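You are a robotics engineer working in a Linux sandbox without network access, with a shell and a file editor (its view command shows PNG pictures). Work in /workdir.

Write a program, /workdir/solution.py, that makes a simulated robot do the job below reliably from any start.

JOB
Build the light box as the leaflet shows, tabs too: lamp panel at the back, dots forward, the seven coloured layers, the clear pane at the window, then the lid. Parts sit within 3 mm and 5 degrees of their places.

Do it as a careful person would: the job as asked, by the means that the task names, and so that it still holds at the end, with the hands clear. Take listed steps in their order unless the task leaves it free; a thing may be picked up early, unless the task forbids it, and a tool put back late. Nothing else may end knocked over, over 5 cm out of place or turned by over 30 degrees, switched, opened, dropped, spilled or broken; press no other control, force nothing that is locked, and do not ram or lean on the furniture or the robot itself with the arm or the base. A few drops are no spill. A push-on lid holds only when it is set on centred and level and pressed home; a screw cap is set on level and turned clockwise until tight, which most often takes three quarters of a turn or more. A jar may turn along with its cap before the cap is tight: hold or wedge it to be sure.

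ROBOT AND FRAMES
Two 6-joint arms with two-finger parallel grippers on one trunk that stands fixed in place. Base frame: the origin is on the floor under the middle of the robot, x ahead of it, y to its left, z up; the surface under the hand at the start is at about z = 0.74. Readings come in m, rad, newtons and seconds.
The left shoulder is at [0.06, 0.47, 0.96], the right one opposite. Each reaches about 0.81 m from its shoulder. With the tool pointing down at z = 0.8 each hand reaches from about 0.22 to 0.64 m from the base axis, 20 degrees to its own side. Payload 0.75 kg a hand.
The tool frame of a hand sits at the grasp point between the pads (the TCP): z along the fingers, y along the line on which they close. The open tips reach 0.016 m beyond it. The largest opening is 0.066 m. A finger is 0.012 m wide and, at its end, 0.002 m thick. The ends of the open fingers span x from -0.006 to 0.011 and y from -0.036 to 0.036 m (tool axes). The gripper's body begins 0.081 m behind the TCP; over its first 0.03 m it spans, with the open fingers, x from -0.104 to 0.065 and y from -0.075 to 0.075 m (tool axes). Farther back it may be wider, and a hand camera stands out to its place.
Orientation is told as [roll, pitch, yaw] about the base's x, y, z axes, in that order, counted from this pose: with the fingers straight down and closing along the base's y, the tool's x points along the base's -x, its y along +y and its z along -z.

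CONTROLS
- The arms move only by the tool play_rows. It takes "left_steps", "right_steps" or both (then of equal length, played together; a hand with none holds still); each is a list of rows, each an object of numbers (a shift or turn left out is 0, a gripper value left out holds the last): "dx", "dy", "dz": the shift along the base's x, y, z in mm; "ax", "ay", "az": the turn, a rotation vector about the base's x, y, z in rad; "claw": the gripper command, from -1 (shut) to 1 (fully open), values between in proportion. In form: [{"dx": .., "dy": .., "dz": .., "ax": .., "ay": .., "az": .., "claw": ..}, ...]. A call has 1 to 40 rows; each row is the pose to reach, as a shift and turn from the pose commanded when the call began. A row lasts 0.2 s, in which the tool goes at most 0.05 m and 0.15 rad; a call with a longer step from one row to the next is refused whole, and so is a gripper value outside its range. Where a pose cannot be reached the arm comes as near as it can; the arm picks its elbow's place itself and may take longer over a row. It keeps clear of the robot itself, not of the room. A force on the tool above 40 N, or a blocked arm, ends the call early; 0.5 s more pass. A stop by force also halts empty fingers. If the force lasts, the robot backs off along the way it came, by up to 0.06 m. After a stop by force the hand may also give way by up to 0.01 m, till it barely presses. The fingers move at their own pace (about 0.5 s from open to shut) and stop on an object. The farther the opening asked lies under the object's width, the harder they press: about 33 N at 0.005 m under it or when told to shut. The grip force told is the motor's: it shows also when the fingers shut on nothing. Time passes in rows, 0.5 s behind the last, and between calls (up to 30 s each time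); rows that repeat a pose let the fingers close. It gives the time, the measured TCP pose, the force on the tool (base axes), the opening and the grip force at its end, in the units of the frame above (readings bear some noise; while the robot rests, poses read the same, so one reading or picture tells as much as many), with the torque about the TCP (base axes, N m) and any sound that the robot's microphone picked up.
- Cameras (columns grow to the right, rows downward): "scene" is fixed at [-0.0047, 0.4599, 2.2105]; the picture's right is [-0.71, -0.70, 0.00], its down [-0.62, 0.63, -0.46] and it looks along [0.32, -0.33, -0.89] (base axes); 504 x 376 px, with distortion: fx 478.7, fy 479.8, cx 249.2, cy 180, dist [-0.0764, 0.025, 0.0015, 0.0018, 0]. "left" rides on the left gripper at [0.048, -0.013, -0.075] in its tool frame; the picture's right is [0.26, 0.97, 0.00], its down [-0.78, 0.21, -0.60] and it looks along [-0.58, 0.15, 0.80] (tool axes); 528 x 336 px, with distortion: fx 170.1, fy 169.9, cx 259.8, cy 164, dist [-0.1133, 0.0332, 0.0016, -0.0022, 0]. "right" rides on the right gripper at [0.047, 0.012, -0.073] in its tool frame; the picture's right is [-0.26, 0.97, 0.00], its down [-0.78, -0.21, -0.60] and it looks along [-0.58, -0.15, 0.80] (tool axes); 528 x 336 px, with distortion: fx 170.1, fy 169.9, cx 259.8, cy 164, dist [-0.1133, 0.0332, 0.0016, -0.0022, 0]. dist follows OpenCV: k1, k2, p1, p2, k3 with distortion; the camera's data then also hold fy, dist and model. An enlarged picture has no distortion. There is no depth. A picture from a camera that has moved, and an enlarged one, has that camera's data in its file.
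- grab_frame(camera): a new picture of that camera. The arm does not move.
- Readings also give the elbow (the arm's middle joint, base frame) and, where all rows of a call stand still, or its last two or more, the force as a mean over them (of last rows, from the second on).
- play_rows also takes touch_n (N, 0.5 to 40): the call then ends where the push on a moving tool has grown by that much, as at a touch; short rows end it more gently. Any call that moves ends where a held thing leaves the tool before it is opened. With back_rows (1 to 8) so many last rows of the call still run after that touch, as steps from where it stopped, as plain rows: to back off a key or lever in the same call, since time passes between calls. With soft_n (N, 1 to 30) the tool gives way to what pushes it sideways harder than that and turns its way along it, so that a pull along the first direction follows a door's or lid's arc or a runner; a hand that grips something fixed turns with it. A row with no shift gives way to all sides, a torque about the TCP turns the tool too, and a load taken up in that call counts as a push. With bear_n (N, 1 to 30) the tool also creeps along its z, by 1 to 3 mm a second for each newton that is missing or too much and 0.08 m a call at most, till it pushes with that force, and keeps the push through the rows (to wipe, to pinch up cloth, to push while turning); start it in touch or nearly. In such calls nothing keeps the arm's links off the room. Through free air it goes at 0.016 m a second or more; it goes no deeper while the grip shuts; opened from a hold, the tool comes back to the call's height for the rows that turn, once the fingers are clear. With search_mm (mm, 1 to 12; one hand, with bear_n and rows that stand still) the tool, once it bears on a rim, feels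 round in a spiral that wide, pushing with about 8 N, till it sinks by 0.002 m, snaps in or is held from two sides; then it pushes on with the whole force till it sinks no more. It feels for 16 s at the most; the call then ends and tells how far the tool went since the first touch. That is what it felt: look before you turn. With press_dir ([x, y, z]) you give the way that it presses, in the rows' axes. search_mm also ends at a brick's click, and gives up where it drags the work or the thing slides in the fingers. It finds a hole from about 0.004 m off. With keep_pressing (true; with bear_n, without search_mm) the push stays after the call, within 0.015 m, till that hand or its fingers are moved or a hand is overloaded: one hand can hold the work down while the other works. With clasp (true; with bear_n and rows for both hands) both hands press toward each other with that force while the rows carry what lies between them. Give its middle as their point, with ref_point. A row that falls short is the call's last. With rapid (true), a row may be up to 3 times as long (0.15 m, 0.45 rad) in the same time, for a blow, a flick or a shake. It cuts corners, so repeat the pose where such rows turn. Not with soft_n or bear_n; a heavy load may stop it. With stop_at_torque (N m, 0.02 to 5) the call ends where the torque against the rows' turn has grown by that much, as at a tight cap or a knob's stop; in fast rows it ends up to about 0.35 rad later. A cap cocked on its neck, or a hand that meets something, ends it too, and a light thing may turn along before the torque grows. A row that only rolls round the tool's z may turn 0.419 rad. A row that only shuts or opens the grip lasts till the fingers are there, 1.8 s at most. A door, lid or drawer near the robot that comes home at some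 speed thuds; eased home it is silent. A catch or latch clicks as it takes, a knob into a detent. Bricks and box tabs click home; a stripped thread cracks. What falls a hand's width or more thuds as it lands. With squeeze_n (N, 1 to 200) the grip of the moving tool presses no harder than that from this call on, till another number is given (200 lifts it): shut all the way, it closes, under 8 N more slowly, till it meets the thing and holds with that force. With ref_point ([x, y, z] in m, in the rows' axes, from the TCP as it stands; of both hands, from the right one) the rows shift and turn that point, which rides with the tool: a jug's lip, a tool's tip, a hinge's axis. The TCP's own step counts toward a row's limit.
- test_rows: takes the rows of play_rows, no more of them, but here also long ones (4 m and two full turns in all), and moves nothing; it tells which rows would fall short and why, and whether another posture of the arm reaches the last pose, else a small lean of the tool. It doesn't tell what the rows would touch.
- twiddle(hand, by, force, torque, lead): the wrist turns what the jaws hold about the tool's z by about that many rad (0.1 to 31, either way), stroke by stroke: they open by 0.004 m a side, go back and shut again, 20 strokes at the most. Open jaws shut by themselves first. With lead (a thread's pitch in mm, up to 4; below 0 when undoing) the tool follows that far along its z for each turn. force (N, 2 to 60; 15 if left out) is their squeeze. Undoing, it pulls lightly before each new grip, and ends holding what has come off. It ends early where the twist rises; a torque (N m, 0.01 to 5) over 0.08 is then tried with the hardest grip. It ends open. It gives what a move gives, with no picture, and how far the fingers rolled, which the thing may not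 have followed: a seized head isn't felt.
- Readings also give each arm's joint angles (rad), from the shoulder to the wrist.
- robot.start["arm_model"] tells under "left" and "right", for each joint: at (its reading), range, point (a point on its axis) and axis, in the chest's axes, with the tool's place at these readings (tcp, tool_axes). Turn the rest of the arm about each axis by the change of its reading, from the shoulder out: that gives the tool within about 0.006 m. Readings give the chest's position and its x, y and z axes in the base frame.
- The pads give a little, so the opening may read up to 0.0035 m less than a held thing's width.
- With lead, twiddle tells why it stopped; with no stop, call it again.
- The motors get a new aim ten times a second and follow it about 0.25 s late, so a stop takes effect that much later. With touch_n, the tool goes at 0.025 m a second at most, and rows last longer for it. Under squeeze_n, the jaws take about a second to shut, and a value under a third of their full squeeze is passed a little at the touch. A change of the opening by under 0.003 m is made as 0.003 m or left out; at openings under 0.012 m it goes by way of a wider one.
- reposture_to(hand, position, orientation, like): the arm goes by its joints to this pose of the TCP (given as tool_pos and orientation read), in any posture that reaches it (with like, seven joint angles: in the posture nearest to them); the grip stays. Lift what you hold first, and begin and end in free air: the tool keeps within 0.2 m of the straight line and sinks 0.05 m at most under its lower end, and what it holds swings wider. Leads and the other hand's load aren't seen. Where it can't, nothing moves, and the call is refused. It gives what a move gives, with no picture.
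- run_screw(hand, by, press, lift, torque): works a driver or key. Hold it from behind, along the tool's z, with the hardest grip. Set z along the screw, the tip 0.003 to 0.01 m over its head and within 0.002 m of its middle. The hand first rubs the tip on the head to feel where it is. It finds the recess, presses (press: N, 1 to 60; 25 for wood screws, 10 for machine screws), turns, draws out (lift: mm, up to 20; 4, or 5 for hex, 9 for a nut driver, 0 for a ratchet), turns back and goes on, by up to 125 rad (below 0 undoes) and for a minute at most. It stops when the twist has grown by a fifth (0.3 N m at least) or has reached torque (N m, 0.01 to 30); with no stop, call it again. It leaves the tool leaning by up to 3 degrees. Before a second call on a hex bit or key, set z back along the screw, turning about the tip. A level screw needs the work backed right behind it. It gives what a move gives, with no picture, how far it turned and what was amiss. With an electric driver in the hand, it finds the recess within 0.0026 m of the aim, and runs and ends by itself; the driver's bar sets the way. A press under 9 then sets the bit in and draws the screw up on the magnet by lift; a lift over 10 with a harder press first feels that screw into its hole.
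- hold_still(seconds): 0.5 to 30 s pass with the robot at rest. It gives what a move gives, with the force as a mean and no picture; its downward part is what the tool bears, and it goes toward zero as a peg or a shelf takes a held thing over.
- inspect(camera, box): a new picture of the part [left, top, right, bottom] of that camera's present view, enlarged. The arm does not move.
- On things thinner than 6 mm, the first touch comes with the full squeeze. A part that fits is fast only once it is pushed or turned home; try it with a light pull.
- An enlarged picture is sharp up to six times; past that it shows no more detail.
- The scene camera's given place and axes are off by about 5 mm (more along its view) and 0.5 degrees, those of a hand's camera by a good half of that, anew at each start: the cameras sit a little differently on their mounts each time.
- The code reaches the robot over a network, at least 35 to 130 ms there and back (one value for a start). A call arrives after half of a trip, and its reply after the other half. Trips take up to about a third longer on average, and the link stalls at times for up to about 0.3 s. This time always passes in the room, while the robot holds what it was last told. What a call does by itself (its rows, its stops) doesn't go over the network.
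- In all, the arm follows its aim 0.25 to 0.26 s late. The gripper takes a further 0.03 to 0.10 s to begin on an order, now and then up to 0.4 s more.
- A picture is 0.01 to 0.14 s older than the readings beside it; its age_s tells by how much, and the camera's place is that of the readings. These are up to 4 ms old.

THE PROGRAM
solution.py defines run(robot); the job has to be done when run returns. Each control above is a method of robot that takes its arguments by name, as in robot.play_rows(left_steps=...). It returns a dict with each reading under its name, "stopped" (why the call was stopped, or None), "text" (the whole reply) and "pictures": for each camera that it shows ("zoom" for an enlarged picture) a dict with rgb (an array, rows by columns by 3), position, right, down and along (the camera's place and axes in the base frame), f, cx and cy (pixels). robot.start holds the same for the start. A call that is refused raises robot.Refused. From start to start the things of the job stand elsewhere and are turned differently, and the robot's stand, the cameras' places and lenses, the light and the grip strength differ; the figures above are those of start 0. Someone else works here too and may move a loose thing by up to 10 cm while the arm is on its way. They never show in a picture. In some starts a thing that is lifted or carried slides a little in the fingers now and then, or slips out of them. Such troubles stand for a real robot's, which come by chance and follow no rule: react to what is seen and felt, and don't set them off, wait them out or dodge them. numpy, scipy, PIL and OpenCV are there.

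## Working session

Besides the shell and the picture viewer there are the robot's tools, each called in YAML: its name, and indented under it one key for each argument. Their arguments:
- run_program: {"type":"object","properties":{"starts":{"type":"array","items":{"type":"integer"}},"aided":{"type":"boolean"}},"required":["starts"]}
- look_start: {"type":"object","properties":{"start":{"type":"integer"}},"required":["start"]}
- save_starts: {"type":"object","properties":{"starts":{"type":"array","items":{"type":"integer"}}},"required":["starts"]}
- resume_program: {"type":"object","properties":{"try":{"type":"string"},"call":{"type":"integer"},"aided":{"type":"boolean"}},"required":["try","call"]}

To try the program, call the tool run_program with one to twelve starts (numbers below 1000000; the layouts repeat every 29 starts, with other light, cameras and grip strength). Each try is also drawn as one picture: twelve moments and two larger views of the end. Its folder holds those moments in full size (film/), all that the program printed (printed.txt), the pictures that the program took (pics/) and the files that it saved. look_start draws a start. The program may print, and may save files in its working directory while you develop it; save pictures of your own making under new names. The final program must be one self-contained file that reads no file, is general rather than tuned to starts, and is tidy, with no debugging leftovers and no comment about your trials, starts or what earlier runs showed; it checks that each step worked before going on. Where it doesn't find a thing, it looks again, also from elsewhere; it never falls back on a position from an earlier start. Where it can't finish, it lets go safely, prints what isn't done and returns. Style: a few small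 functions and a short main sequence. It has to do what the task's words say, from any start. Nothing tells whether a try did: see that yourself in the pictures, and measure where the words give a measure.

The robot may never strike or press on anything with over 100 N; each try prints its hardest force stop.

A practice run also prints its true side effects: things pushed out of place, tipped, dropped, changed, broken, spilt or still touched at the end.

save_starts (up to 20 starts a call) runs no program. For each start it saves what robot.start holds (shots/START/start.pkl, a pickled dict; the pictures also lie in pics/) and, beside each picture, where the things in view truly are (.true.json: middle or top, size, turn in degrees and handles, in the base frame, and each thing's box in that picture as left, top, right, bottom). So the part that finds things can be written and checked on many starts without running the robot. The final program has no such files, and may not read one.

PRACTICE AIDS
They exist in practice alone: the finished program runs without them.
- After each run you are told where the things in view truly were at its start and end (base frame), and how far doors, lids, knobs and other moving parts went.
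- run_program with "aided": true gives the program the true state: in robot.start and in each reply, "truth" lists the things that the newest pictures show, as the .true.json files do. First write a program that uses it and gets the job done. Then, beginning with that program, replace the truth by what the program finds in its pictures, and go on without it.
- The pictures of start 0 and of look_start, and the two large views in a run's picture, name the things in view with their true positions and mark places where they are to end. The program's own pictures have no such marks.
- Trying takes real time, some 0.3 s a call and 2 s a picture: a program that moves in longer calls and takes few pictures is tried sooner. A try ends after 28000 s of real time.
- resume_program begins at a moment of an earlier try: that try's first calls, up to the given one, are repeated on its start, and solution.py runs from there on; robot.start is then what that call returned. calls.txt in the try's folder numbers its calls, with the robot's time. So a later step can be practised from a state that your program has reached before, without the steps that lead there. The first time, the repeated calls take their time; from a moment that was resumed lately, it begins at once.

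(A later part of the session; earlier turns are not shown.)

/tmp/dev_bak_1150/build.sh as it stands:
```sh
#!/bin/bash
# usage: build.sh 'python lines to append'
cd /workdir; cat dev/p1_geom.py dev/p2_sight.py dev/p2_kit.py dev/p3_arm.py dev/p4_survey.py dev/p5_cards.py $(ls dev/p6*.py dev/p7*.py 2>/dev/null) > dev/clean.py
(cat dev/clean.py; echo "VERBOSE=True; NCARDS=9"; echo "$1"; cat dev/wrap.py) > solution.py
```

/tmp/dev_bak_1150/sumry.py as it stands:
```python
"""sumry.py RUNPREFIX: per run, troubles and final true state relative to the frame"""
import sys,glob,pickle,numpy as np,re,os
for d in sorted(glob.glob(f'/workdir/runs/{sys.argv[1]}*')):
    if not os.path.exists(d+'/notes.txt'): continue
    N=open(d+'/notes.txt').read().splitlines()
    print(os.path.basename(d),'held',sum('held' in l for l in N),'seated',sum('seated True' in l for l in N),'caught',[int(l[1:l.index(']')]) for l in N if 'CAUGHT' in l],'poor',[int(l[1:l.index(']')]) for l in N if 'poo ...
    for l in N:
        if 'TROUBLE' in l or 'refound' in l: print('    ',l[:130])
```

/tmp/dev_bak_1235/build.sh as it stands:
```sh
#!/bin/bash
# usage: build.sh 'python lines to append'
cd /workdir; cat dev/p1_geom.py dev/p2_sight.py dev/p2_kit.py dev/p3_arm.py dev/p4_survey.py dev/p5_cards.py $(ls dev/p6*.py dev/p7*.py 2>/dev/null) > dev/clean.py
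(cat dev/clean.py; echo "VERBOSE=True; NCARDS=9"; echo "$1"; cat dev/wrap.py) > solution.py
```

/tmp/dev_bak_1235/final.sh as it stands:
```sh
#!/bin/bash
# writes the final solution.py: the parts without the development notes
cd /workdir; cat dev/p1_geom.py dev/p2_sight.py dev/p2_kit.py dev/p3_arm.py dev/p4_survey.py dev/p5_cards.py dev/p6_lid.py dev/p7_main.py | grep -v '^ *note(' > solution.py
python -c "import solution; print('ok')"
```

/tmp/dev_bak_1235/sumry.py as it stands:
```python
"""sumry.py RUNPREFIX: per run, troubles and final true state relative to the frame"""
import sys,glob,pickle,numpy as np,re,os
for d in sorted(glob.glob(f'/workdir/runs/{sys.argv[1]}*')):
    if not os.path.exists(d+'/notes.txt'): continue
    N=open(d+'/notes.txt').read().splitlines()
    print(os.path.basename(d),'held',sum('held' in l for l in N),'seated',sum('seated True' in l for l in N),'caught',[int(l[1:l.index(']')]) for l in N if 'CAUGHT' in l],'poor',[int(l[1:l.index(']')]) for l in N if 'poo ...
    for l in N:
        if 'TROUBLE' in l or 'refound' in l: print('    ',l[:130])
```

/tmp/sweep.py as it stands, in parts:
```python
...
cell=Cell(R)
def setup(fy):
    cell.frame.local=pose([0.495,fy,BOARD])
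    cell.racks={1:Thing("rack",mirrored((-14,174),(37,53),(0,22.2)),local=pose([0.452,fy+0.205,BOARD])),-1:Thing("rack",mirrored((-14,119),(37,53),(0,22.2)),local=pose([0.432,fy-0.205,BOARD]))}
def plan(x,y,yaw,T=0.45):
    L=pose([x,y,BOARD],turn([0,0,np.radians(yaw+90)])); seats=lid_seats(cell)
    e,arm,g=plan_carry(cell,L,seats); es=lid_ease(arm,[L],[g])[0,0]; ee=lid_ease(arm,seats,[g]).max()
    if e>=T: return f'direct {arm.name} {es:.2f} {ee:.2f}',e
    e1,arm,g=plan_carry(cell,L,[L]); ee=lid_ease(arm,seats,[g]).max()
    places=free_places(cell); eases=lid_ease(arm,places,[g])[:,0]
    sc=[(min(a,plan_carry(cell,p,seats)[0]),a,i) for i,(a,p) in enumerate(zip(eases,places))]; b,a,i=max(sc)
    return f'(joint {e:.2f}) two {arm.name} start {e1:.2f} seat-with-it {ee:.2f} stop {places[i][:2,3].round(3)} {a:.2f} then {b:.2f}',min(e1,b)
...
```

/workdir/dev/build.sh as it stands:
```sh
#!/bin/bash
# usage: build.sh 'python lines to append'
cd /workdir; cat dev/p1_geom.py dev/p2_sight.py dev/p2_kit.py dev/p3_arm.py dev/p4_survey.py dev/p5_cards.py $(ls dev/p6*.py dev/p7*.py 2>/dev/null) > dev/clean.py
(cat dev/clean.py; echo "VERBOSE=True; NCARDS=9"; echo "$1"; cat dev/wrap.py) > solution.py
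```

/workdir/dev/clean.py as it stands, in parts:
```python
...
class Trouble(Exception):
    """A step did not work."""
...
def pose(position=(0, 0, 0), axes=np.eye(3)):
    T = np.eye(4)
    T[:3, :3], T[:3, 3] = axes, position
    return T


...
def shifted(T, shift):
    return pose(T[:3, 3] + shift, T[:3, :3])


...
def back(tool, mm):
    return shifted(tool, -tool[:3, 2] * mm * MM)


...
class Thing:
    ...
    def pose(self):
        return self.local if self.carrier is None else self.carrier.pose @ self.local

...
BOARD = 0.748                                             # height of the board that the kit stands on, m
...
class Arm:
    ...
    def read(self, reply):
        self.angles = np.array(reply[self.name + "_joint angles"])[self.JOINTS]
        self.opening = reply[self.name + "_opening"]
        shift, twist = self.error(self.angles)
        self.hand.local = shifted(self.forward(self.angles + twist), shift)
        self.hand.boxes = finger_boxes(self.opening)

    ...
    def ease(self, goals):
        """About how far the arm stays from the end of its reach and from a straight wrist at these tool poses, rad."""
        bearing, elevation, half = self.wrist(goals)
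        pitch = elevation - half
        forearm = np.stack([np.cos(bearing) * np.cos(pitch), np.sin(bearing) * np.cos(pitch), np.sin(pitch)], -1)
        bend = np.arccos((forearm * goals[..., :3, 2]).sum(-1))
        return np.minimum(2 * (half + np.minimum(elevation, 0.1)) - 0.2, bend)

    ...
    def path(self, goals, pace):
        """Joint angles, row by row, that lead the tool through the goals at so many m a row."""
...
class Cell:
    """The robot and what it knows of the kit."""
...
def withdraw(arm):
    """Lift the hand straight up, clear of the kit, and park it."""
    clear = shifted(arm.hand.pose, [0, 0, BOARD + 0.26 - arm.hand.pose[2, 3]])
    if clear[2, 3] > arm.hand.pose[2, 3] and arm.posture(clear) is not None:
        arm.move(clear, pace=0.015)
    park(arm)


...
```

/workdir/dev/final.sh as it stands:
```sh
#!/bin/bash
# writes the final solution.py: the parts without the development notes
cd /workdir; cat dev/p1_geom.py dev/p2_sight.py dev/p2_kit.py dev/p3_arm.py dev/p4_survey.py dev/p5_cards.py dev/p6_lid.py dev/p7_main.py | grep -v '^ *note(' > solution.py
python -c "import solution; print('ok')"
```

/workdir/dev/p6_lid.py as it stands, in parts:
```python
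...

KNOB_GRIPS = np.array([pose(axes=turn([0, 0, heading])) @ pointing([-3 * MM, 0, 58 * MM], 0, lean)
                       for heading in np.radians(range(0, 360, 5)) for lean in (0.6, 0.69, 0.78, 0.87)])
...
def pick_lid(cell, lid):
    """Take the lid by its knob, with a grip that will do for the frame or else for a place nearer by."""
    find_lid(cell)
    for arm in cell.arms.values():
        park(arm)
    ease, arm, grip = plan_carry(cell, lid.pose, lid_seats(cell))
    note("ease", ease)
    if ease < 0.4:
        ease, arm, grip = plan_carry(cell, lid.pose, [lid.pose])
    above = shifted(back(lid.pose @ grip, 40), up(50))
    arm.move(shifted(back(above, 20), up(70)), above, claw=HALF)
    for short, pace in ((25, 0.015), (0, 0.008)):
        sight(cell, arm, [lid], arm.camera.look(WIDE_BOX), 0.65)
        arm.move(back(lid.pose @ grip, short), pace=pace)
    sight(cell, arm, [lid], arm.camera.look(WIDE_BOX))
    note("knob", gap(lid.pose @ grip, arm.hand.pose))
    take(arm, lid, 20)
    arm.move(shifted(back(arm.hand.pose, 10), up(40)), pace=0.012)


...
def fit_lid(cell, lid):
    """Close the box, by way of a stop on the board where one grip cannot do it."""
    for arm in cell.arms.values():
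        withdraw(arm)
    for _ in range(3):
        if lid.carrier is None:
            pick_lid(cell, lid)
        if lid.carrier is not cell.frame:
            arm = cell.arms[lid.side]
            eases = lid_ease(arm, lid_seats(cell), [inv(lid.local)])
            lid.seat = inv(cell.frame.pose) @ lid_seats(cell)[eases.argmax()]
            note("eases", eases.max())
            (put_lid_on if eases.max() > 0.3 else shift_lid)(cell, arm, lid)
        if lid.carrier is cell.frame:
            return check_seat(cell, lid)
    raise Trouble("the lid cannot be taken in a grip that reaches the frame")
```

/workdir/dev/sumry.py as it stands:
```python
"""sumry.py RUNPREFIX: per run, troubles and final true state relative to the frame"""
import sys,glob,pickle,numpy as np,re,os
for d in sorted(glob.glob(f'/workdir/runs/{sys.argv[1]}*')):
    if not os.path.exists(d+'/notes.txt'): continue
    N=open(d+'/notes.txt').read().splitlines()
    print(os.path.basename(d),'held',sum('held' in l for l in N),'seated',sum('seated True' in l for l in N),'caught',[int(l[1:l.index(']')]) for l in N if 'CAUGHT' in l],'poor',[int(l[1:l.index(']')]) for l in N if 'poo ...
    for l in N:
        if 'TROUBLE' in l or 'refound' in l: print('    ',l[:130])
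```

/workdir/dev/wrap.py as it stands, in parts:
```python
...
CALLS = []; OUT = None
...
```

```bash
cd /workdir; python - <<'E'
def sub(f,a,b):
    s=open(f).read(); assert s.count(a)==1,(f,a,s.count(a)); open(f,'w').write(s.replace(a,b))
f='dev/p6_lid.py'
sub(f,'''KNOB_GRIPS = np''','''EASY = 0.45                                               # the least ease with which the lid is put on
KNOB_GRIPS = np''')
sub(f,'if ease < 0.4:','if ease < EASY:')
sub(f,'eases.max() > 0.3 else','eases.max() > EASY - 0.01 * cell.tries else')
E
dev/final.sh; cat > /tmp/sw2.py <<'E'
import sys; sys.path.insert(0,'/tmp')
from sweep import *
for fy in (0.03,-0.07):
    setup(fy)
    for y in (-0.06,-0.08,-0.11,-0.15,-0.2):
        print(fy,y,end=': ')
        for x in (0.63,0.65,0.67,0.69,0.71):
            r=[plan(x,y,yaw) for yaw in range(0,180,20)]
            print(f"x{x} min {min(a[1] for a in r):.2f} two {sum('two' in a[0] for a in r)}/9",end=' | ')
        print()
E
time python /tmp/sw2.py
```

```text
ok
0.03 -0.06: x0.63 min 0.47 two 2/9 | x0.65 min 0.41 two 9/9 | x0.67 min 0.31 two 9/9 | x0.69 min 0.07 two 9/9 | x0.71 min -0.17 two 9/9 | 
0.03 -0.08: x0.63 min 0.49 two 1/9 | x0.65 min 0.46 two 3/9 | x0.67 min 0.37 two 9/9 | x0.69 min 0.24 two 9/9 | x0.71 min -0.07 two 9/9 | 
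0.03 -0.11: x0.63 min 0.50 two 0/9 | x0.65 min 0.52 two 1/9 | x0.67 min 0.45 two 2/9 | x0.69 min 0.37 two 9/9 | x0.71 min 0.21 two 9/9 | 
0.03 -0.15: x0.63 min 0.55 two 0/9 | x0.65 min 0.46 two 0/9 | x0.67 min 0.53 two 1/9 | x0.69 min 0.46 two 3/9 | x0.71 min 0.38 two 9/9 | 
0.03 -0.2: x0.63 min 0.67 two 0/9 | x0.65 min 0.61 two 0/9 | x0.67 min 0.54 two 0/9 | x0.69 min 0.46 two 0/9 | x0.71 min 0.47 two 2/9 | 
-0.07 -0.06: x0.63 min 0.47 two 0/9 | x0.65 min 0.41 two 9/9 | x0.67 min 0.31 two 9/9 | x0.69 min 0.07 two 9/9 | x0.71 min -0.17 two 9/9 | 
-0.07 -0.08: x0.63 min 0.52 two 0/9 | x0.65 min 0.46 two 1/9 | x0.67 min 0.37 two 9/9 | x0.69 min 0.24 two 9/9 | x0.71 min -0.07 two 9/9 | 
-0.07 -0.11: x0.63 min 0.58 two 0/9 | x0.65 min 0.53 two 0/9 | x0.67 min 0.45 two 1/9 | x0.69 min 0.37 two 9/9 | x0.71 min 0.21 two 9/9 | 
-0.07 -0.15: x0.63 min 0.63 two 0/9 | x0.65 min 0.61 two 0/9 | x0.67 min 0.54 two 0/9 | x0.69 min 0.46 two 1/9 | x0.71 min 0.38 two 9/9 | 
-0.07 -0.2: x0.63 min 0.61 two 0/9 | x0.65 min 0.66 two 0/9 | x0.67 min 0.63 two 0/9 | x0.69 min 0.55 two 0/9 | x0.71 min 0.47 two 0/9 | 
real	1m11.249s
user	1m11.377s
sys	0m0.052s
```

```bash
cd /workdir; python - <<'E'
def sub(f,a,b):
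    s=open(f).read(); assert s.count(a)==1,(f,a,s.count(a)); open(f,'w').write(s.replace(a,b))
sub('dev/p4_survey.py','''    """Lift the hand straight up, clear of the kit, and park it."""
    clear = shifted(arm.hand.pose, [0, 0, BOARD + 0.26 - arm.hand.pose[2, 3]])
''','''    """Lift the hand clear of the kit, as straight up as its reach allows, and park it."""
    lifts = [shifted(T, [0, 0, BOARD + 0.26 - T[2, 3]]) for T in (back(arm.hand.pose, mm) for mm in (0, 30, 60, 90))]
    clear = max(lifts, key=lambda T: min(arm.ease(T), 0.35))
''')
E
dev/build.sh "VERBOSE=False"; python -c "import solution"; awk 'length>120' dev/clean.py | grep -v 'note('
```

```text
(no output)
```

run_program:
  starts: [149,178,177,162,152,164]
  aided: true

```text
start 149: the program ran to its end; ended at 585 s after 437 calls; force stops 0; side effects: none; picture: runs/032_start149/film.png
truly, at the start (base frame, m): clear pane middle [0.432, -0.175, 0.801], turned -90.0 degrees; purple landscape layer middle [0.492, 0.235, 0.801], turned -90.0 degrees; blue landscape layer middle [0.465, -0.175, 0.801], turned -90.0 degrees; teal landscape layer middle [0.452, 0.235, 0.801], turned -90.0 degrees; green landscape layer middle [0.502, -0.175, 0.801], turned -90.0 degrees; yellow landscape layer middle [0.572, 0.235, 0.801], turned -90.0 degrees; orange landscape layer middle [0.532, 0.235, 0.801], turned -90.0 degrees; pink landscape layer middle [0.537, -0.175, 0.801], turned -90.0 degrees; white lamp panel middle [0.612, 0.235, 0.801], turned -90.0 degrees; wooden light box lid middle [0.672, -0.085, 0.776], turned -175.0 degrees; white light box frame middle [0.495, 0.03, 0.794], turned -90.0 degrees; teal box lid flap middle [0.6, 0.914, 0.741], turned to 0.0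 degrees (shut 90.0, open 0.0)
truly, at the end (base frame, m): clear pane middle [0.451, 0.03, 0.809], turned -90.0 degrees; purple landscape layer middle [0.462, 0.03, 0.809], turned -90.0 degrees; teal landscape layer middle [0.484, 0.03, 0.809], turned -90.0 degrees; yellow landscape layer middle [0.506, 0.03, 0.809], turned -90.0 degrees; orange landscape layer middle [0.517, 0.031, 0.809], turned -90.0 degrees; wooden light box lid middle [0.495, 0.03, 0.861], turned -90.0 degrees
truly, parts that move: teal box lid flap turns from 90 (shut) to 0 (open) degrees: 0 at the start, 0 to 0 on the way, 0 at the end
The light box is built.
cpu 65 t 584.8 calls 437 pics 191

start 178: the program ran to its end; ended at 545 s after 402 calls; force stops 0; side effects: none; picture: runs/032_start178/film.png
truly, at the start (base frame, m): clear pane middle [0.432, -0.175, 0.801], turned -90.0 degrees; purple landscape layer middle [0.492, 0.235, 0.801], turned -90.0 degrees; blue landscape layer middle [0.465, -0.175, 0.801], turned -90.0 degrees; teal landscape layer middle [0.452, 0.235, 0.801], turned -90.0 degrees; green landscape layer middle [0.502, -0.175, 0.801], turned -90.0 degrees; yellow landscape layer middle [0.572, 0.235, 0.801], turned -90.0 degrees; orange landscape layer middle [0.532, 0.235, 0.801], turned -90.0 degrees; pink landscape layer middle [0.537, -0.175, 0.801], turned -90.0 degrees; white lamp panel middle [0.612, 0.235, 0.801], turned -90.0 degrees; wooden light box lid middle [0.672, -0.085, 0.776], turned -175.0 degrees; white light box frame middle [0.495, 0.03, 0.794], turned -90.0 degrees; slate project board middle [0.565, 0.03, 0.755], turned -90.0 degrees
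truly, at the end (base frame, m): clear pane middle [0.451, 0.03, 0.809], turned -90.0 degrees; purple landscape layer middle [0.462, 0.031, 0.809], turned -90.0 degrees; teal landscape layer middle [0.484, 0.03, 0.809], turned -90.0 degrees; yellow landscape layer middle [0.506, 0.03, 0.809], turned -90.0 degrees; orange landscape layer middle [0.517, 0.03, 0.809], turned -90.0 degrees; wooden light box lid middle [0.496, 0.03, 0.861], turned 90.0 degrees
The light box is built.
cpu 63 t 544.8 calls 402 pics 169

start 177: the program ran to its end; ended at 524 s after 382 calls; force stops 0; side effects: none; picture: runs/032_start177/film.png
truly, at the start (base frame, m): clear pane middle [0.432, -0.175, 0.801], turned -90.0 degrees; purple landscape layer middle [0.492, 0.235, 0.801], turned -90.0 degrees; blue landscape layer middle [0.465, -0.175, 0.801], turned -90.0 degrees; teal landscape layer middle [0.452, 0.235, 0.801], turned -90.0 degrees; green landscape layer middle [0.502, -0.175, 0.801], turned -90.0 degrees; yellow landscape layer middle [0.572, 0.235, 0.801], turned -90.0 degrees; orange landscape layer middle [0.532, 0.235, 0.801], turned -90.0 degrees; pink landscape layer middle [0.537, -0.175, 0.801], turned -90.0 degrees; white lamp panel middle [0.612, 0.235, 0.801], turned -90.0 degrees; wooden light box lid middle [0.668, -0.072, 0.776], turned -18.0 degrees; white light box frame middle [0.495, 0.03, 0.794], turned -90.0 degrees; slate project board middle [0.565, 0.03, 0.755], turned -90.0 degrees; teal box lid flap middle [0.6, 0.914, 0.741], turned to 0.0 degrees (shut 90.0, open 0.0)
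truly, at the end (base frame, m): clear pane middle [0.451, 0.03, 0.809], turned -90.0 degrees; purple landscape layer middle [0.462, 0.031, 0.809], turned -90.0 degrees; teal landscape layer middle [0.484, 0.03, 0.809], turned -90.0 degrees; orange landscape layer middle [0.517, 0.03, 0.809], turned -90.0 degrees; wooden light box lid middle [0.494, 0.03, 0.861], turned -90.0 degrees
truly, parts that move: teal box lid flap turns from 90 (shut) to 0 (open) degrees: 0 at the start, 0 to 0 on the way, 0 at the end
The light box is built.
cpu 53 t 523.8 calls 382 pics 154

start 162: the program ran to its end; ended at 489 s after 351 calls; force stops 0; side effects: none; picture: runs/032_start162/film.png
truly, at the start (base frame, m): clear pane middle [0.432, -0.175, 0.801], turned -90.0 degrees; purple landscape layer middle [0.492, 0.235, 0.801], turned -90.0 degrees; blue landscape layer middle [0.465, -0.175, 0.801], turned -90.0 degrees; teal landscape layer middle [0.452, 0.235, 0.801], turned -90.0 degrees; green landscape layer middle [0.502, -0.175, 0.801], turned -90.0 degrees; yellow landscape layer middle [0.572, 0.235, 0.801], turned -90.0 degrees; orange landscape layer middle [0.532, 0.235, 0.801], turned -90.0 degrees; pink landscape layer middle [0.537, -0.175, 0.801], turned -90.0 degrees; white lamp panel middle [0.612, 0.235, 0.801], turned -90.0 degrees; wooden light box lid middle [0.667, -0.105, 0.776], turned 66.0 degrees; white light box frame middle [0.495, 0.03, 0.794], turned -90.0 degrees; slate project board middle [0.565, 0.03, 0.755], turned -90.0 degrees; teal box lid flap middle [0.6, 0.914, 0.741], turned to 0.0 degrees (shut 90.0, open 0.0)
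truly, at the end (base frame, m): clear pane middle [0.451, 0.03, 0.809], turned -90.0 degrees; purple landscape layer middle [0.462, 0.03, 0.809], turned -90.0 degrees; teal landscape layer middle [0.484, 0.029, 0.809], turned -90.0 degrees; orange landscape layer middle [0.517, 0.03, 0.809], turned -90.0 degrees; wooden light box lid middle [0.495, 0.029, 0.861], turned 90.0 degrees
truly, parts that move: teal box lid flap turns from 90 (shut) to 0 (open) degrees: 0 at the start, 0 to 0 on the way, 0 at the end
The light box is built.
cpu 52 t 489.2 calls 351 pics 142

start 152: the program ran to its end; ended at 499 s after 370 calls; force stops 0; side effects: none; picture: runs/032_start152/film.png
truly, at the start (base frame, m): clear pane middle [0.432, -0.175, 0.801], turned -90.0 degrees; purple landscape layer middle [0.492, 0.235, 0.801], turned -90.0 degrees; blue landscape layer middle [0.465, -0.175, 0.801], turned -90.0 degrees; teal landscape layer middle [0.452, 0.235, 0.801], turned -90.0 degrees; green landscape layer middle [0.502, -0.175, 0.801], turned -90.0 degrees; yellow landscape layer middle [0.572, 0.235, 0.801], turned -90.0 degrees; orange landscape layer middle [0.532, 0.235, 0.801], turned -90.0 degrees; pink landscape layer middle [0.537, -0.175, 0.801], turned -90.0 degrees; white lamp panel middle [0.612, 0.235, 0.801], turned -90.0 degrees; wooden light box lid middle [0.657, -0.121, 0.776], turned -178.0 degrees; white light box frame middle [0.495, 0.03, 0.794], turned -90.0 degrees; slate project board middle [0.565, 0.03, 0.755], turned -90.0 degrees
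truly, at the end (base frame, m): clear pane middle [0.45, 0.03, 0.809], turned -90.0 degrees; purple landscape layer middle [0.461, 0.03, 0.809], turned -90.0 degrees; teal landscape layer middle [0.484, 0.03, 0.809], turned -90.0 degrees; yellow landscape layer middle [0.506, 0.03, 0.809], turned -90.0 degrees; orange landscape layer middle [0.516, 0.031, 0.809], turned -90.0 degrees; wooden light box lid middle [0.494, 0.03, 0.861], turned -90.0 degrees
The light box is built.
cpu 55 t 499.0 calls 370 pics 155

start 164: the program ran to its end; ended at 517 s after 365 calls; force stops 0; side effects: none; picture: runs/032_start164/film.png
truly, at the start (base frame, m): clear pane middle [0.432, -0.175, 0.801], turned -90.0 degrees; purple landscape layer middle [0.492, 0.235, 0.801], turned -90.0 degrees; blue landscape layer middle [0.465, -0.175, 0.801], turned -90.0 degrees; teal landscape layer middle [0.452, 0.235, 0.801], turned -90.0 degrees; green landscape layer middle [0.502, -0.175, 0.801], turned -90.0 degrees; yellow landscape layer middle [0.572, 0.235, 0.801], turned -90.0 degrees; orange landscape layer middle [0.532, 0.235, 0.801], turned -90.0 degrees; pink landscape layer middle [0.537, -0.175, 0.801], turned -90.0 degrees; white lamp panel middle [0.612, 0.235, 0.801], turned -90.0 degrees; wooden light box lid middle [0.701, -0.173, 0.776], turned -92.0 degrees; white light box frame middle [0.495, 0.03, 0.794], turned -90.0 degrees; slate project board middle [0.565, 0.03, 0.755], turned -90.0 degrees
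truly, at the end (base frame, m): clear pane middle [0.451, 0.03, 0.809], turned -90.0 degrees; purple landscape layer middle [0.462, 0.03, 0.809], turned -90.0 degrees; blue landscape layer middle [0.473, 0.03, 0.809], turned -90.0 degrees; teal landscape layer middle [0.484, 0.03, 0.809], turned -90.0 degrees; green landscape layer middle [0.495, 0.03, 0.809], turned -90.0 degrees; yellow landscape layer middle [0.506, 0.03, 0.809], turned -90.0 degrees; orange landscape layer middle [0.517, 0.03, 0.809], turned -90.0 degrees; pink landscape layer middle [0.528, 0.03, 0.809], turned -90.0 degrees; white lamp panel middle [0.539, 0.031, 0.809], turned -90.0 degrees; wooden light box lid middle [0.495, 0.03, 0.861], turned -90.0 degrees
The light box is built.
cpu 52 t 516.9 calls 365 pics 151
```

```bash
cd /workdir; cat > /tmp/exp_fuzz.py <<'E'
_sight, _cellinit = sight, Cell.__init__
FZ = {}
def _ci(self, robot):
    _cellinit(self, robot); FZ['rng'] = np.random.default_rng(int(abs(robot.start['left_tool_pos'][0]) * 1e4) + 7); FZ['n'] = 0; FZ['lid'] = 0
Cell.__init__ = _ci
def sight(cell, arm, things, view, enough=0.55):
    import sys
    lidtime = len(cell.done) == 9
    r = FZ['rng'].random()
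    if (not lidtime and FZ['n'] < 4 and r < 0.035) or (lidtime and FZ['lid'] < 3 and r < 0.17):
        FZ['lid' if lidtime else 'n'] += 1
        f = sys._getframe(1); names = []
        while f and len(names) < 6: names.append(f.f_code.co_name); f = f.f_back
        raise Trouble(f"fuzz at {len(CALLS)} card {len(cell.done)} " + "<".join(n for n in names if n[0] != '<' and n not in ('run', 'fit_card', 'fit_lid')))
    return _sight(cell, arm, things, view, enough)
E
dev/build.sh "VERBOSE=False
$(cat /tmp/exp_fuzz.py)"; python -c "import solution"; python dev/sumry.py 032 2>&1 | tail -12 | cut -c1-220
```

```text
032_start149 held 62 seated 10 caught [44, 50, 353, 359] poor [191, 191, 191, 191, 191, 191, 253, 253, 253, 253, 253, 253]
032_start152 held 48 seated 10 caught [42] poor [18, 18, 18, 18, 18, 18, 36, 36, 93, 93, 93, 93]
032_start162 held 42 seated 10 caught [] poor [45, 45, 45, 45, 45, 45, 143, 143, 143, 143, 143, 143]
032_start164 held 47 seated 10 caught [] poor [53, 165, 165, 165, 165, 165, 165]
032_start177 held 45 seated 10 caught [367] poor [145, 145, 145, 145, 145, 145]
032_start178 held 52 seated 10 caught [260] poor [51, 51, 51, 51, 51, 51, 89, 89, 89, 89, 89, 89]
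```

run_program:
  starts: [174,176,179,180,182,184,186,192]
  aided: true

```text
start 174: the program ran to its end; ended at 685 s after 485 calls; force stops 0; side effects: none; picture: runs/033_start174/film.png
truly, at the start (base frame, m): clear pane middle [0.432, -0.175, 0.801], turned -90.0 degrees; purple landscape layer middle [0.492, 0.235, 0.801], turned -90.0 degrees; blue landscape layer middle [0.465, -0.175, 0.801], turned -90.0 degrees; teal landscape layer middle [0.452, 0.235, 0.801], turned -90.0 degrees; green landscape layer middle [0.502, -0.175, 0.801], turned -90.0 degrees; yellow landscape layer middle [0.572, 0.235, 0.801], turned -90.0 degrees; orange landscape layer middle [0.532, 0.235, 0.801], turned -90.0 degrees; pink landscape layer middle [0.537, -0.175, 0.801], turned -90.0 degrees; white lamp panel middle [0.612, 0.235, 0.801], turned -90.0 degrees; wooden light box lid middle [0.66, -0.15, 0.776], turned 75.0 degrees; white light box frame middle [0.495, 0.03, 0.794], turned -90.0 degrees; slate project board middle [0.565, 0.03, 0.755], turned -90.0 degrees
truly, at the end (base frame, m): clear pane middle [0.451, 0.03, 0.809], turned -90.0 degrees; purple landscape layer middle [0.462, 0.031, 0.809], turned -90.0 degrees; blue landscape layer middle [0.473, 0.03, 0.809], turned -90.0 degrees; teal landscape layer middle [0.484, 0.03, 0.809], turned -90.0 degrees; green landscape layer middle [0.495, 0.03, 0.809], turned -90.0 degrees; yellow landscape layer middle [0.505, 0.03, 0.809], turned -90.0 degrees; orange landscape layer middle [0.517, 0.03, 0.809], turned -90.0 degrees; pink landscape layer middle [0.528, 0.03, 0.809], turned -90.0 degrees; white lamp panel middle [0.539, 0.031, 0.809], turned -90.0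 degrees; wooden light box lid middle [0.494, 0.03, 0.861], turned 90.0 degrees
Trouble: fuzz at 208 card 5 check_rack<pick_card
Trouble: fuzz at 246 card 5 track<bring<ease_in<insert_card
Trouble: fuzz at 261 card 5 track<bring<hand_over
265 STOPPED stopped in row 15 (right hand): the arm was blocked (upper arm on something outside); the commanded pose is now the measured one
Trouble: the right arm was stopped: stopped in row 15 (right hand): the arm was blocked (upper arm on something outside); the commanded pose is now the measured one
268 STOPPED stopped in row 3 (right hand): the arm was blocked (upper arm on something outside); the commanded pose is now the measured one
Trouble: the right arm was stopped: stopped in row 3 (right hand): the arm was blocked (upper arm on something outside); the commanded pose is now the measured one
Trouble: fuzz at 436 card 9 overview<find_lid<pick_lid
The light box is built.
cpu 73 t 684.9 calls 485 pics 205

start 176: the program ran to its end; ended at 603 s after 414 calls; force stops 0; side effects: none; picture: runs/033_start176/film.png
truly, at the start (base frame, m): clear pane middle [0.432, -0.275, 0.801], turned -90.0 degrees; purple landscape layer middle [0.492, 0.135, 0.801], turned -90.0 degrees; blue landscape layer middle [0.465, -0.275, 0.801], turned -90.0 degrees; teal landscape layer middle [0.452, 0.135, 0.801], turned -90.0 degrees; green landscape layer middle [0.502, -0.275, 0.801], turned -90.0 degrees; yellow landscape layer middle [0.572, 0.135, 0.801], turned -90.0 degrees; orange landscape layer middle [0.532, 0.135, 0.801], turned -90.0 degrees; pink landscape layer middle [0.537, -0.275, 0.801], turned -90.0 degrees; white lamp panel middle [0.612, 0.135, 0.801], turned -90.0 degrees; wooden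 light box lid middle [0.662, -0.195, 0.776], turned -99.0 degrees; teal box lid flap middle [0.6, 0.814, 0.741], turned to 0.0 degrees (shut 90.0, open 0.0); white light box frame middle [0.495, -0.07, 0.794], turned -90.0 degrees; teal box right lid wing middle [0.501, 0.905, 0.741], turned to 0.0 degrees (shut 90.0, open 0.0); teal box lid middle [0.6, 0.908, 0.741], turned to 0.0 degrees (shut 90.0, open 0.0); slate project board middle [0.565, -0.07, 0.755], turned -90.0 degrees; teal box right back ear middle [0.491, 1.008, 0.741], turned to 0.0 degrees (shut 90.0, open 0.0)
truly, at the end (base frame, m): clear pane middle [0.451, -0.07, 0.809], turned -90.0 degrees; purple landscape layer middle [0.462, -0.07, 0.809], turned -90.0 degrees; teal landscape layer middle [0.485, -0.071, 0.809], turned -90.0 degrees; orange landscape layer middle [0.517, -0.07, 0.809], turned -90.0 degrees; wooden light box lid middle [0.495, -0.071, 0.861], turned -90.0 degrees
truly, parts that move: teal box lid flap turns from 90 (shut) to 0 (open) degrees: 0 at the start, 0 to 0 on the way, 0 at the end; teal box right lid wing turns from 90 (shut) to 0 (open) degrees: 0 at the start, 0 to 0 on the way, 0 at the end; teal box lid turns from 90 (shut) to 0 (open) degrees: 0 at the start, 0 to 0 on the way, 0 at the end; teal box right back ear turns from 90 (shut) to 0 (open) degrees: 0 at the start, 0 to 0 on the way, 0 at the end
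Trouble: fuzz at 138 card 3 track<bring<ease_in<insert_card
Trouble: fuzz at 171 card 4 check_rack<pick_card
Trouble: fuzz at 309 card 7 track<bring<ease_in<insert_card
The light box is built.
cpu 61 t 602.6 calls 414 pics 170

start 179: the program ran to its end; ended at 798 s after 575 calls; force stops 0; side effects: none; picture: runs/033_start179/film.png
truly, at the start (base frame, m): clear pane middle [0.432, -0.175, 0.801], turned -90.0 degrees; purple landscape layer middle [0.492, 0.235, 0.801], turned -90.0 degrees; blue landscape layer middle [0.465, -0.175, 0.801], turned -90.0 degrees; teal landscape layer middle [0.452, 0.235, 0.801], turned -90.0 degrees; green landscape layer middle [0.502, -0.175, 0.801], turned -90.0 degrees; yellow landscape layer middle [0.572, 0.235, 0.801], turned -90.0 degrees; orange landscape layer middle [0.532, 0.235, 0.801], turned -90.0 degrees; pink landscape layer middle [0.537, -0.175, 0.801], turned -90.0 degrees; white lamp panel middle [0.612, 0.235, 0.801], turned -90.0 degrees; wooden light box lid middle [0.665, -0.102, 0.776], turned 34.0 degrees; white light box frame middle [0.495, 0.03, 0.794], turned -90.0 degrees; slate project board middle [0.565, 0.03, 0.755], turned -90.0 degrees
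truly, at the end (base frame, m): clear pane middle [0.45, 0.03, 0.809], turned -90.0 degrees; purple landscape layer middle [0.462, 0.03, 0.809], turned -90.0 degrees; blue landscape layer middle [0.472, 0.03, 0.809], turned -90.0 degrees; teal landscape layer middle [0.483, 0.03, 0.809], turned -90.0 degrees; green landscape layer middle [0.495, 0.03, 0.809], turned -90.0 degrees; yellow landscape layer middle [0.506, 0.03, 0.809], turned -90.0 degrees; orange landscape layer middle [0.517, 0.03, 0.809], turned -90.0 degrees; white lamp panel middle [0.538, 0.03, 0.809], turned -90.0 degrees; wooden light box lid middle [0.494, 0.03, 0.861], turned 90.0 degrees
Trouble: fuzz at 116 card 2 track<bring<ease_in<insert_card
Trouble: fuzz at 214 card 4 check_grip<_run_code
Trouble: fuzz at 249 card 5 check_rack<pick_card
Trouble: fuzz at 293 card 5 track<bring<ease_in<insert_card
Trouble: fuzz at 468 card 9 pick_lid<_run_code
497 STOPPED stopped in row 5 (right hand): the held thing left the tool; the commanded pose is now the measured one
Trouble: the right arm was stopped: stopped in row 5 (right hand): the held thing left the tool; the commanded pose is now the measured one
Trouble: fuzz at 536 card 9 track<bring<ease_in<put_lid_on
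The light box is built.
cpu 88 t 798.4 calls 575 pics 245

start 180: the program ran to its end; ended at 868 s after 609 calls; force stops 0; side effects: none; picture: runs/033_start180/film.png
truly, at the start (base frame, m): clear pane middle [0.432, -0.175, 0.801], turned -90.0 degrees; purple landscape layer middle [0.492, 0.235, 0.801], turned -90.0 degrees; blue landscape layer middle [0.465, -0.175, 0.801], turned -90.0 degrees; teal landscape layer middle [0.452, 0.235, 0.801], turned -90.0 degrees; green landscape layer middle [0.502, -0.175, 0.801], turned -90.0 degrees; yellow landscape layer middle [0.572, 0.235, 0.801], turned -90.0 degrees; orange landscape layer middle [0.532, 0.235, 0.801], turned -90.0 degrees; pink landscape layer middle [0.537, -0.175, 0.801], turned -90.0 degrees; white lamp panel middle [0.612, 0.235, 0.801], turned -90.0 degrees; wooden light box lid middle [0.649, -0.174, 0.776], turned 28.0 degrees; white light box frame middle [0.495, 0.03, 0.794], turned -90.0 degrees; teal box lid flap middle [0.6, 0.914, 0.741], turned to 0.0 degrees (shut 90.0, open 0.0)
truly, at the end (base frame, m): clear pane middle [0.451, 0.03, 0.809], turned -90.0 degrees; purple landscape layer middle [0.462, 0.03, 0.809], turned -90.0 degrees; teal landscape layer middle [0.484, 0.03, 0.809], turned -90.0 degrees; orange landscape layer middle [0.517, 0.03, 0.809], turned -89.0 degrees; wooden light box lid middle [0.495, 0.03, 0.861], turned 90.0 degrees
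truly, parts that move: teal box lid flap turns from 90 (shut) to 0 (open) degrees: 0 at the start, 0 to 0 on the way, 0 at the end
Trouble: fuzz at 58 card 0 track<bring<ease_in<insert_card
Trouble: fuzz at 120 card 1 track<bring<ease_in<insert_card
Trouble: fuzz at 235 card 3 track<bring<ease_in<insert_card
Trouble: fuzz at 256 card 3 track<bring<ease_in<insert_card
Trouble: fuzz at 512 card 9 pick_lid<_run_code
Trouble: fuzz at 548 card 9 track<bring<put_lid_on
Trouble: fuzz at 577 card 9 track<bring<ease_in<put_lid_on
The light box is built.
cpu 94 t 867.6 calls 609 pics 268

start 182: the program ran to its end; ended at 743 s after 508 calls; force stops 0; side effects: none; picture: runs/033_start182/film.png
truly, at the start (base frame, m): clear pane middle [0.432, -0.175, 0.801], turned -90.0 degrees; purple landscape layer middle [0.492, 0.235, 0.801], turned -90.0 degrees; blue landscape layer middle [0.465, -0.175, 0.801], turned -90.0 degrees; teal landscape layer middle [0.452, 0.235, 0.801], turned -90.0 degrees; green landscape layer middle [0.502, -0.175, 0.801], turned -90.0 degrees; yellow landscape layer middle [0.572, 0.235, 0.801], turned -90.0 degrees; orange landscape layer middle [0.532, 0.235, 0.801], turned -90.0 degrees; pink landscape layer middle [0.537, -0.175, 0.801], turned -90.0 degrees; white lamp panel middle [0.612, 0.235, 0.801], turned -90.0 degrees; wooden light box lid middle [0.659, -0.172, 0.776], turned -102.0 degrees; white light box frame middle [0.495, 0.03, 0.794], turned -90.0 degrees; slate project board middle [0.565, 0.03, 0.755], turned -90.0 degrees; teal box lid flap middle [0.6, 0.914, 0.741], turned to 0.0 degrees (shut 90.0, open 0.0); teal box right lid wing middle [0.5, 1.006, 0.741], turned to 0.0 degrees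 (shut 90.0, open 0.0)
truly, at the end (base frame, m): clear pane middle [0.451, 0.031, 0.809], turned -90.0 degrees; purple landscape layer middle [0.462, 0.031, 0.809], turned -90.0 degrees; teal landscape layer middle [0.484, 0.031, 0.809], turned -90.0 degrees; wooden light box lid middle [0.494, 0.031, 0.861], turned -90.0 degrees
truly, parts that move: teal box lid flap turns from 90 (shut) to 0 (open) degrees: 0 at the start, 0 to 0 on the way, 0 at the end; teal box right lid wing turns from 90 (shut) to 0 (open) degrees: 0 at the start, 0 to 0 on the way, 0 at the end
Trouble: fuzz at 70 card 1 track<bring<insert_card
Trouble: fuzz at 138 card 3 check_rack<pick_card
Trouble: fuzz at 270 card 6 track<bring<ease_in<insert_card
Trouble: fuzz at 291 card 6 track<bring<ease_in<insert_card
Trouble: fuzz at 405 card 9 pick_lid<_run_code
Trouble: fuzz at 433 card 9 pick_lid<_run_code
Trouble: fuzz at 460 card 9 pick_lid<_run_code
The light box is built.
cpu 73 t 743.3 calls 508 pics 207

start 184: the program ran to its end; ended at 780 s after 566 calls; force stops 0; side effects: none; picture: runs/033_start184/film.png
truly, at the start (base frame, m): clear pane middle [0.432, -0.175, 0.801], turned -90.0 degrees; purple landscape layer middle [0.492, 0.235, 0.801], turned -90.0 degrees; blue landscape layer middle [0.465, -0.175, 0.801], turned -90.0 degrees; teal landscape layer middle [0.452, 0.235, 0.801], turned -90.0 degrees; green landscape layer middle [0.502, -0.175, 0.801], turned -90.0 degrees; yellow landscape layer middle [0.572, 0.235, 0.801], turned -90.0 degrees; orange landscape layer middle [0.532, 0.235, 0.801], turned -90.0 degrees; pink landscape layer middle [0.537, -0.175, 0.801], turned -90.0 degrees; white lamp panel middle [0.612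, 0.235, 0.801], turned -90.0 degrees; wooden light box lid middle [0.663, -0.155, 0.776], turned -144.0 degrees; white light box frame middle [0.495, 0.03, 0.794], turned -90.0 degrees; slate project board middle [0.565, 0.03, 0.755], turned -90.0 degrees; teal box lid flap middle [0.6, 0.914, 0.741], turned to 0.0 degrees (shut 90.0, open 0.0)
truly, at the end (base frame, m): clear pane middle [0.451, 0.03, 0.809], turned -90.0 degrees; purple landscape layer middle [0.461, 0.03, 0.809], turned -90.0 degrees; teal landscape layer middle [0.483, 0.03, 0.809], turned -90.0 degrees; wooden light box lid middle [0.494, 0.029, 0.861], turned -90.0 degrees
truly, parts that move: teal box lid flap turns from 90 (shut) to 0 (open) degrees: 0 at the start, 0 to 0 on the way, 0 at the end
Trouble: fuzz at 138 card 3 track<bring<ease_in<insert_card
Trouble: fuzz at 194 card 4 track<bring<ease_in<insert_card
Trouble: fuzz at 314 card 6 sits<check_seat
Trouble: fuzz at 377 card 8 track<bring<insert_card
446 STOPPED stopped in row 6 (right hand): the held thing left the tool; the commanded pose is now the measured one
Trouble: the right arm was stopped: stopped in row 6 (right hand): the held thing left the tool; the commanded pose is now the measured one
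Trouble: fuzz at 470 card 9 pick_lid<_run_code
Trouble: fuzz at 498 card 9 pick_lid<_run_code
Trouble: fuzz at 532 card 9 track<bring<put_lid_on
The light box is built.
cpu 81 t 779.9 calls 566 pics 235

start 186: the program ran to its end; ended at 800 s after 545 calls; force stops 0; side effects: none; picture: runs/033_start186/film.png
truly, at the start (base frame, m): clear pane middle [0.432, -0.175, 0.801], turned -90.0 degrees; purple landscape layer middle [0.492, 0.235, 0.801], turned -90.0 degrees; blue landscape layer middle [0.465, -0.175, 0.801], turned -90.0 degrees; teal landscape layer middle [0.452, 0.235, 0.801], turned -90.0 degrees; green landscape layer middle [0.502, -0.175, 0.801], turned -90.0 degrees; yellow landscape layer middle [0.572, 0.235, 0.801], turned -90.0 degrees; orange landscape layer middle [0.532, 0.235, 0.801], turned -90.0 degrees; pink landscape layer middle [0.537, -0.175, 0.801], turned -90.0 degrees; white lamp panel middle [0.612, 0.235, 0.801], turned -90.0 degrees; wooden light box lid middle [0.633, -0.085, 0.776], turned 88.0 degrees; white light box frame middle [0.495, 0.03, 0.794], turned -90.0 degrees; teal box lid flap middle [0.6, 0.914, 0.741], turned to 0.0 degrees (shut 90.0, open 0.0); slate project board middle [0.565, 0.03, 0.755], turned -90.0 degrees
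truly, at the end (base frame, m): clear pane middle [0.451, 0.03, 0.809], turned -90.0 degrees; purple landscape layer middle [0.462, 0.03, 0.809], turned -90.0 degrees; teal landscape layer middle [0.484, 0.03, 0.809], turned -90.0 degrees; wooden light box lid middle [0.495, 0.03, 0.861], turned 89.0 degrees
truly, parts that move: teal box lid flap turns from 90 (shut) to 0 (open) degrees: 0 at the start, 0 to 0 on the way, 0 at the end
Trouble: fuzz at 90 card 2 check_rack<pick_card
Trouble: fuzz at 127 card 2 track<bring<ease_in<insert_card
Trouble: fuzz at 205 card 3 track<bring<ease_in<insert_card
Trouble: fuzz at 365 card 7 track<bring<ease_in<insert_card
Trouble: fuzz at 479 card 9 track<bring<ease_in<put_lid_on
Trouble: fuzz at 494 card 9 track<bring<put_lid_on
Trouble: fuzz at 509 card 9 track<bring<put_lid_on
The light box is built.
cpu 79 t 800.4 calls 545 pics 225

start 192: the program ran to its end; ended at 782 s after 578 calls; force stops 0; side effects: none; picture: runs/033_start192/film.png
truly, at the start (base frame, m): clear pane middle [0.432, -0.275, 0.801], turned -90.0 degrees; purple landscape layer middle [0.492, 0.135, 0.801], turned -90.0 degrees; blue landscape layer middle [0.465, -0.275, 0.801], turned -90.0 degrees; teal landscape layer middle [0.452, 0.135, 0.801], turned -90.0 degrees; green landscape layer middle [0.502, -0.275, 0.801], turned -90.0 degrees; yellow landscape layer middle [0.572, 0.135, 0.801], turned -90.0 degrees; orange landscape layer middle [0.532, 0.135, 0.801], turned -90.0 degrees; pink landscape layer middle [0.537, -0.275, 0.801], turned -90.0 degrees; white lamp panel middle [0.612, 0.135, 0.801], turned -90.0 degrees; wooden light box lid middle [0.656, -0.165, 0.776], turned 13.0 degrees; white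 light box frame middle [0.495, -0.07, 0.794], turned -90.0 degrees; teal box lid flap middle [0.6, 0.814, 0.741], turned to 0.0 degrees (shut 90.0, open 0.0); slate project board middle [0.565, -0.07, 0.755], turned -90.0 degrees; teal box lid middle [0.6, 0.908, 0.741], turned to 0.0 degrees (shut 90.0, open 0.0); teal box right back ear middle [0.491, 1.008, 0.741], turned to 0.0 degrees (shut 90.0, open 0.0)
truly, at the end (base frame, m): clear pane middle [0.451, -0.071, 0.809], turned -90.0 degrees; purple landscape layer middle [0.461, -0.07, 0.809], turned -90.0 degrees; teal landscape layer middle [0.484, -0.07, 0.809], turned -90.0 degrees; wooden light box lid middle [0.494, -0.07, 0.861], turned 90.0 degrees
truly, parts that move: teal box lid flap turns from 90 (shut) to 0 (open) degrees: 0 at the start, 0 to 0 on the way, 0 at the end; teal box lid turns from 90 (shut) to 0 (open) degrees: 0 at the start, 0 to 0 on the way, 0 at the end; teal box right back ear turns from 90 (shut) to 0 (open) degrees: 0 at the start, 0 to 0 on the way, 0 at the end
Trouble: fuzz at 31 card 0 track<bring<insert_card
Trouble: fuzz at 270 card 6 check_grip<_run_code
Trouble: fuzz at 323 card 7 check_rack<pick_card
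Trouble: fuzz at 401 card 8 track<bring<ease_in<insert_card
Trouble: fuzz at 470 card 9 pick_lid<_run_code
Trouble: fuzz at 495 card 9 pick_lid<_run_code
Trouble: fuzz at 521 card 9 pick_lid<_run_code
The light box is built.
cpu 85 t 781.9 calls 578 pics 248
```

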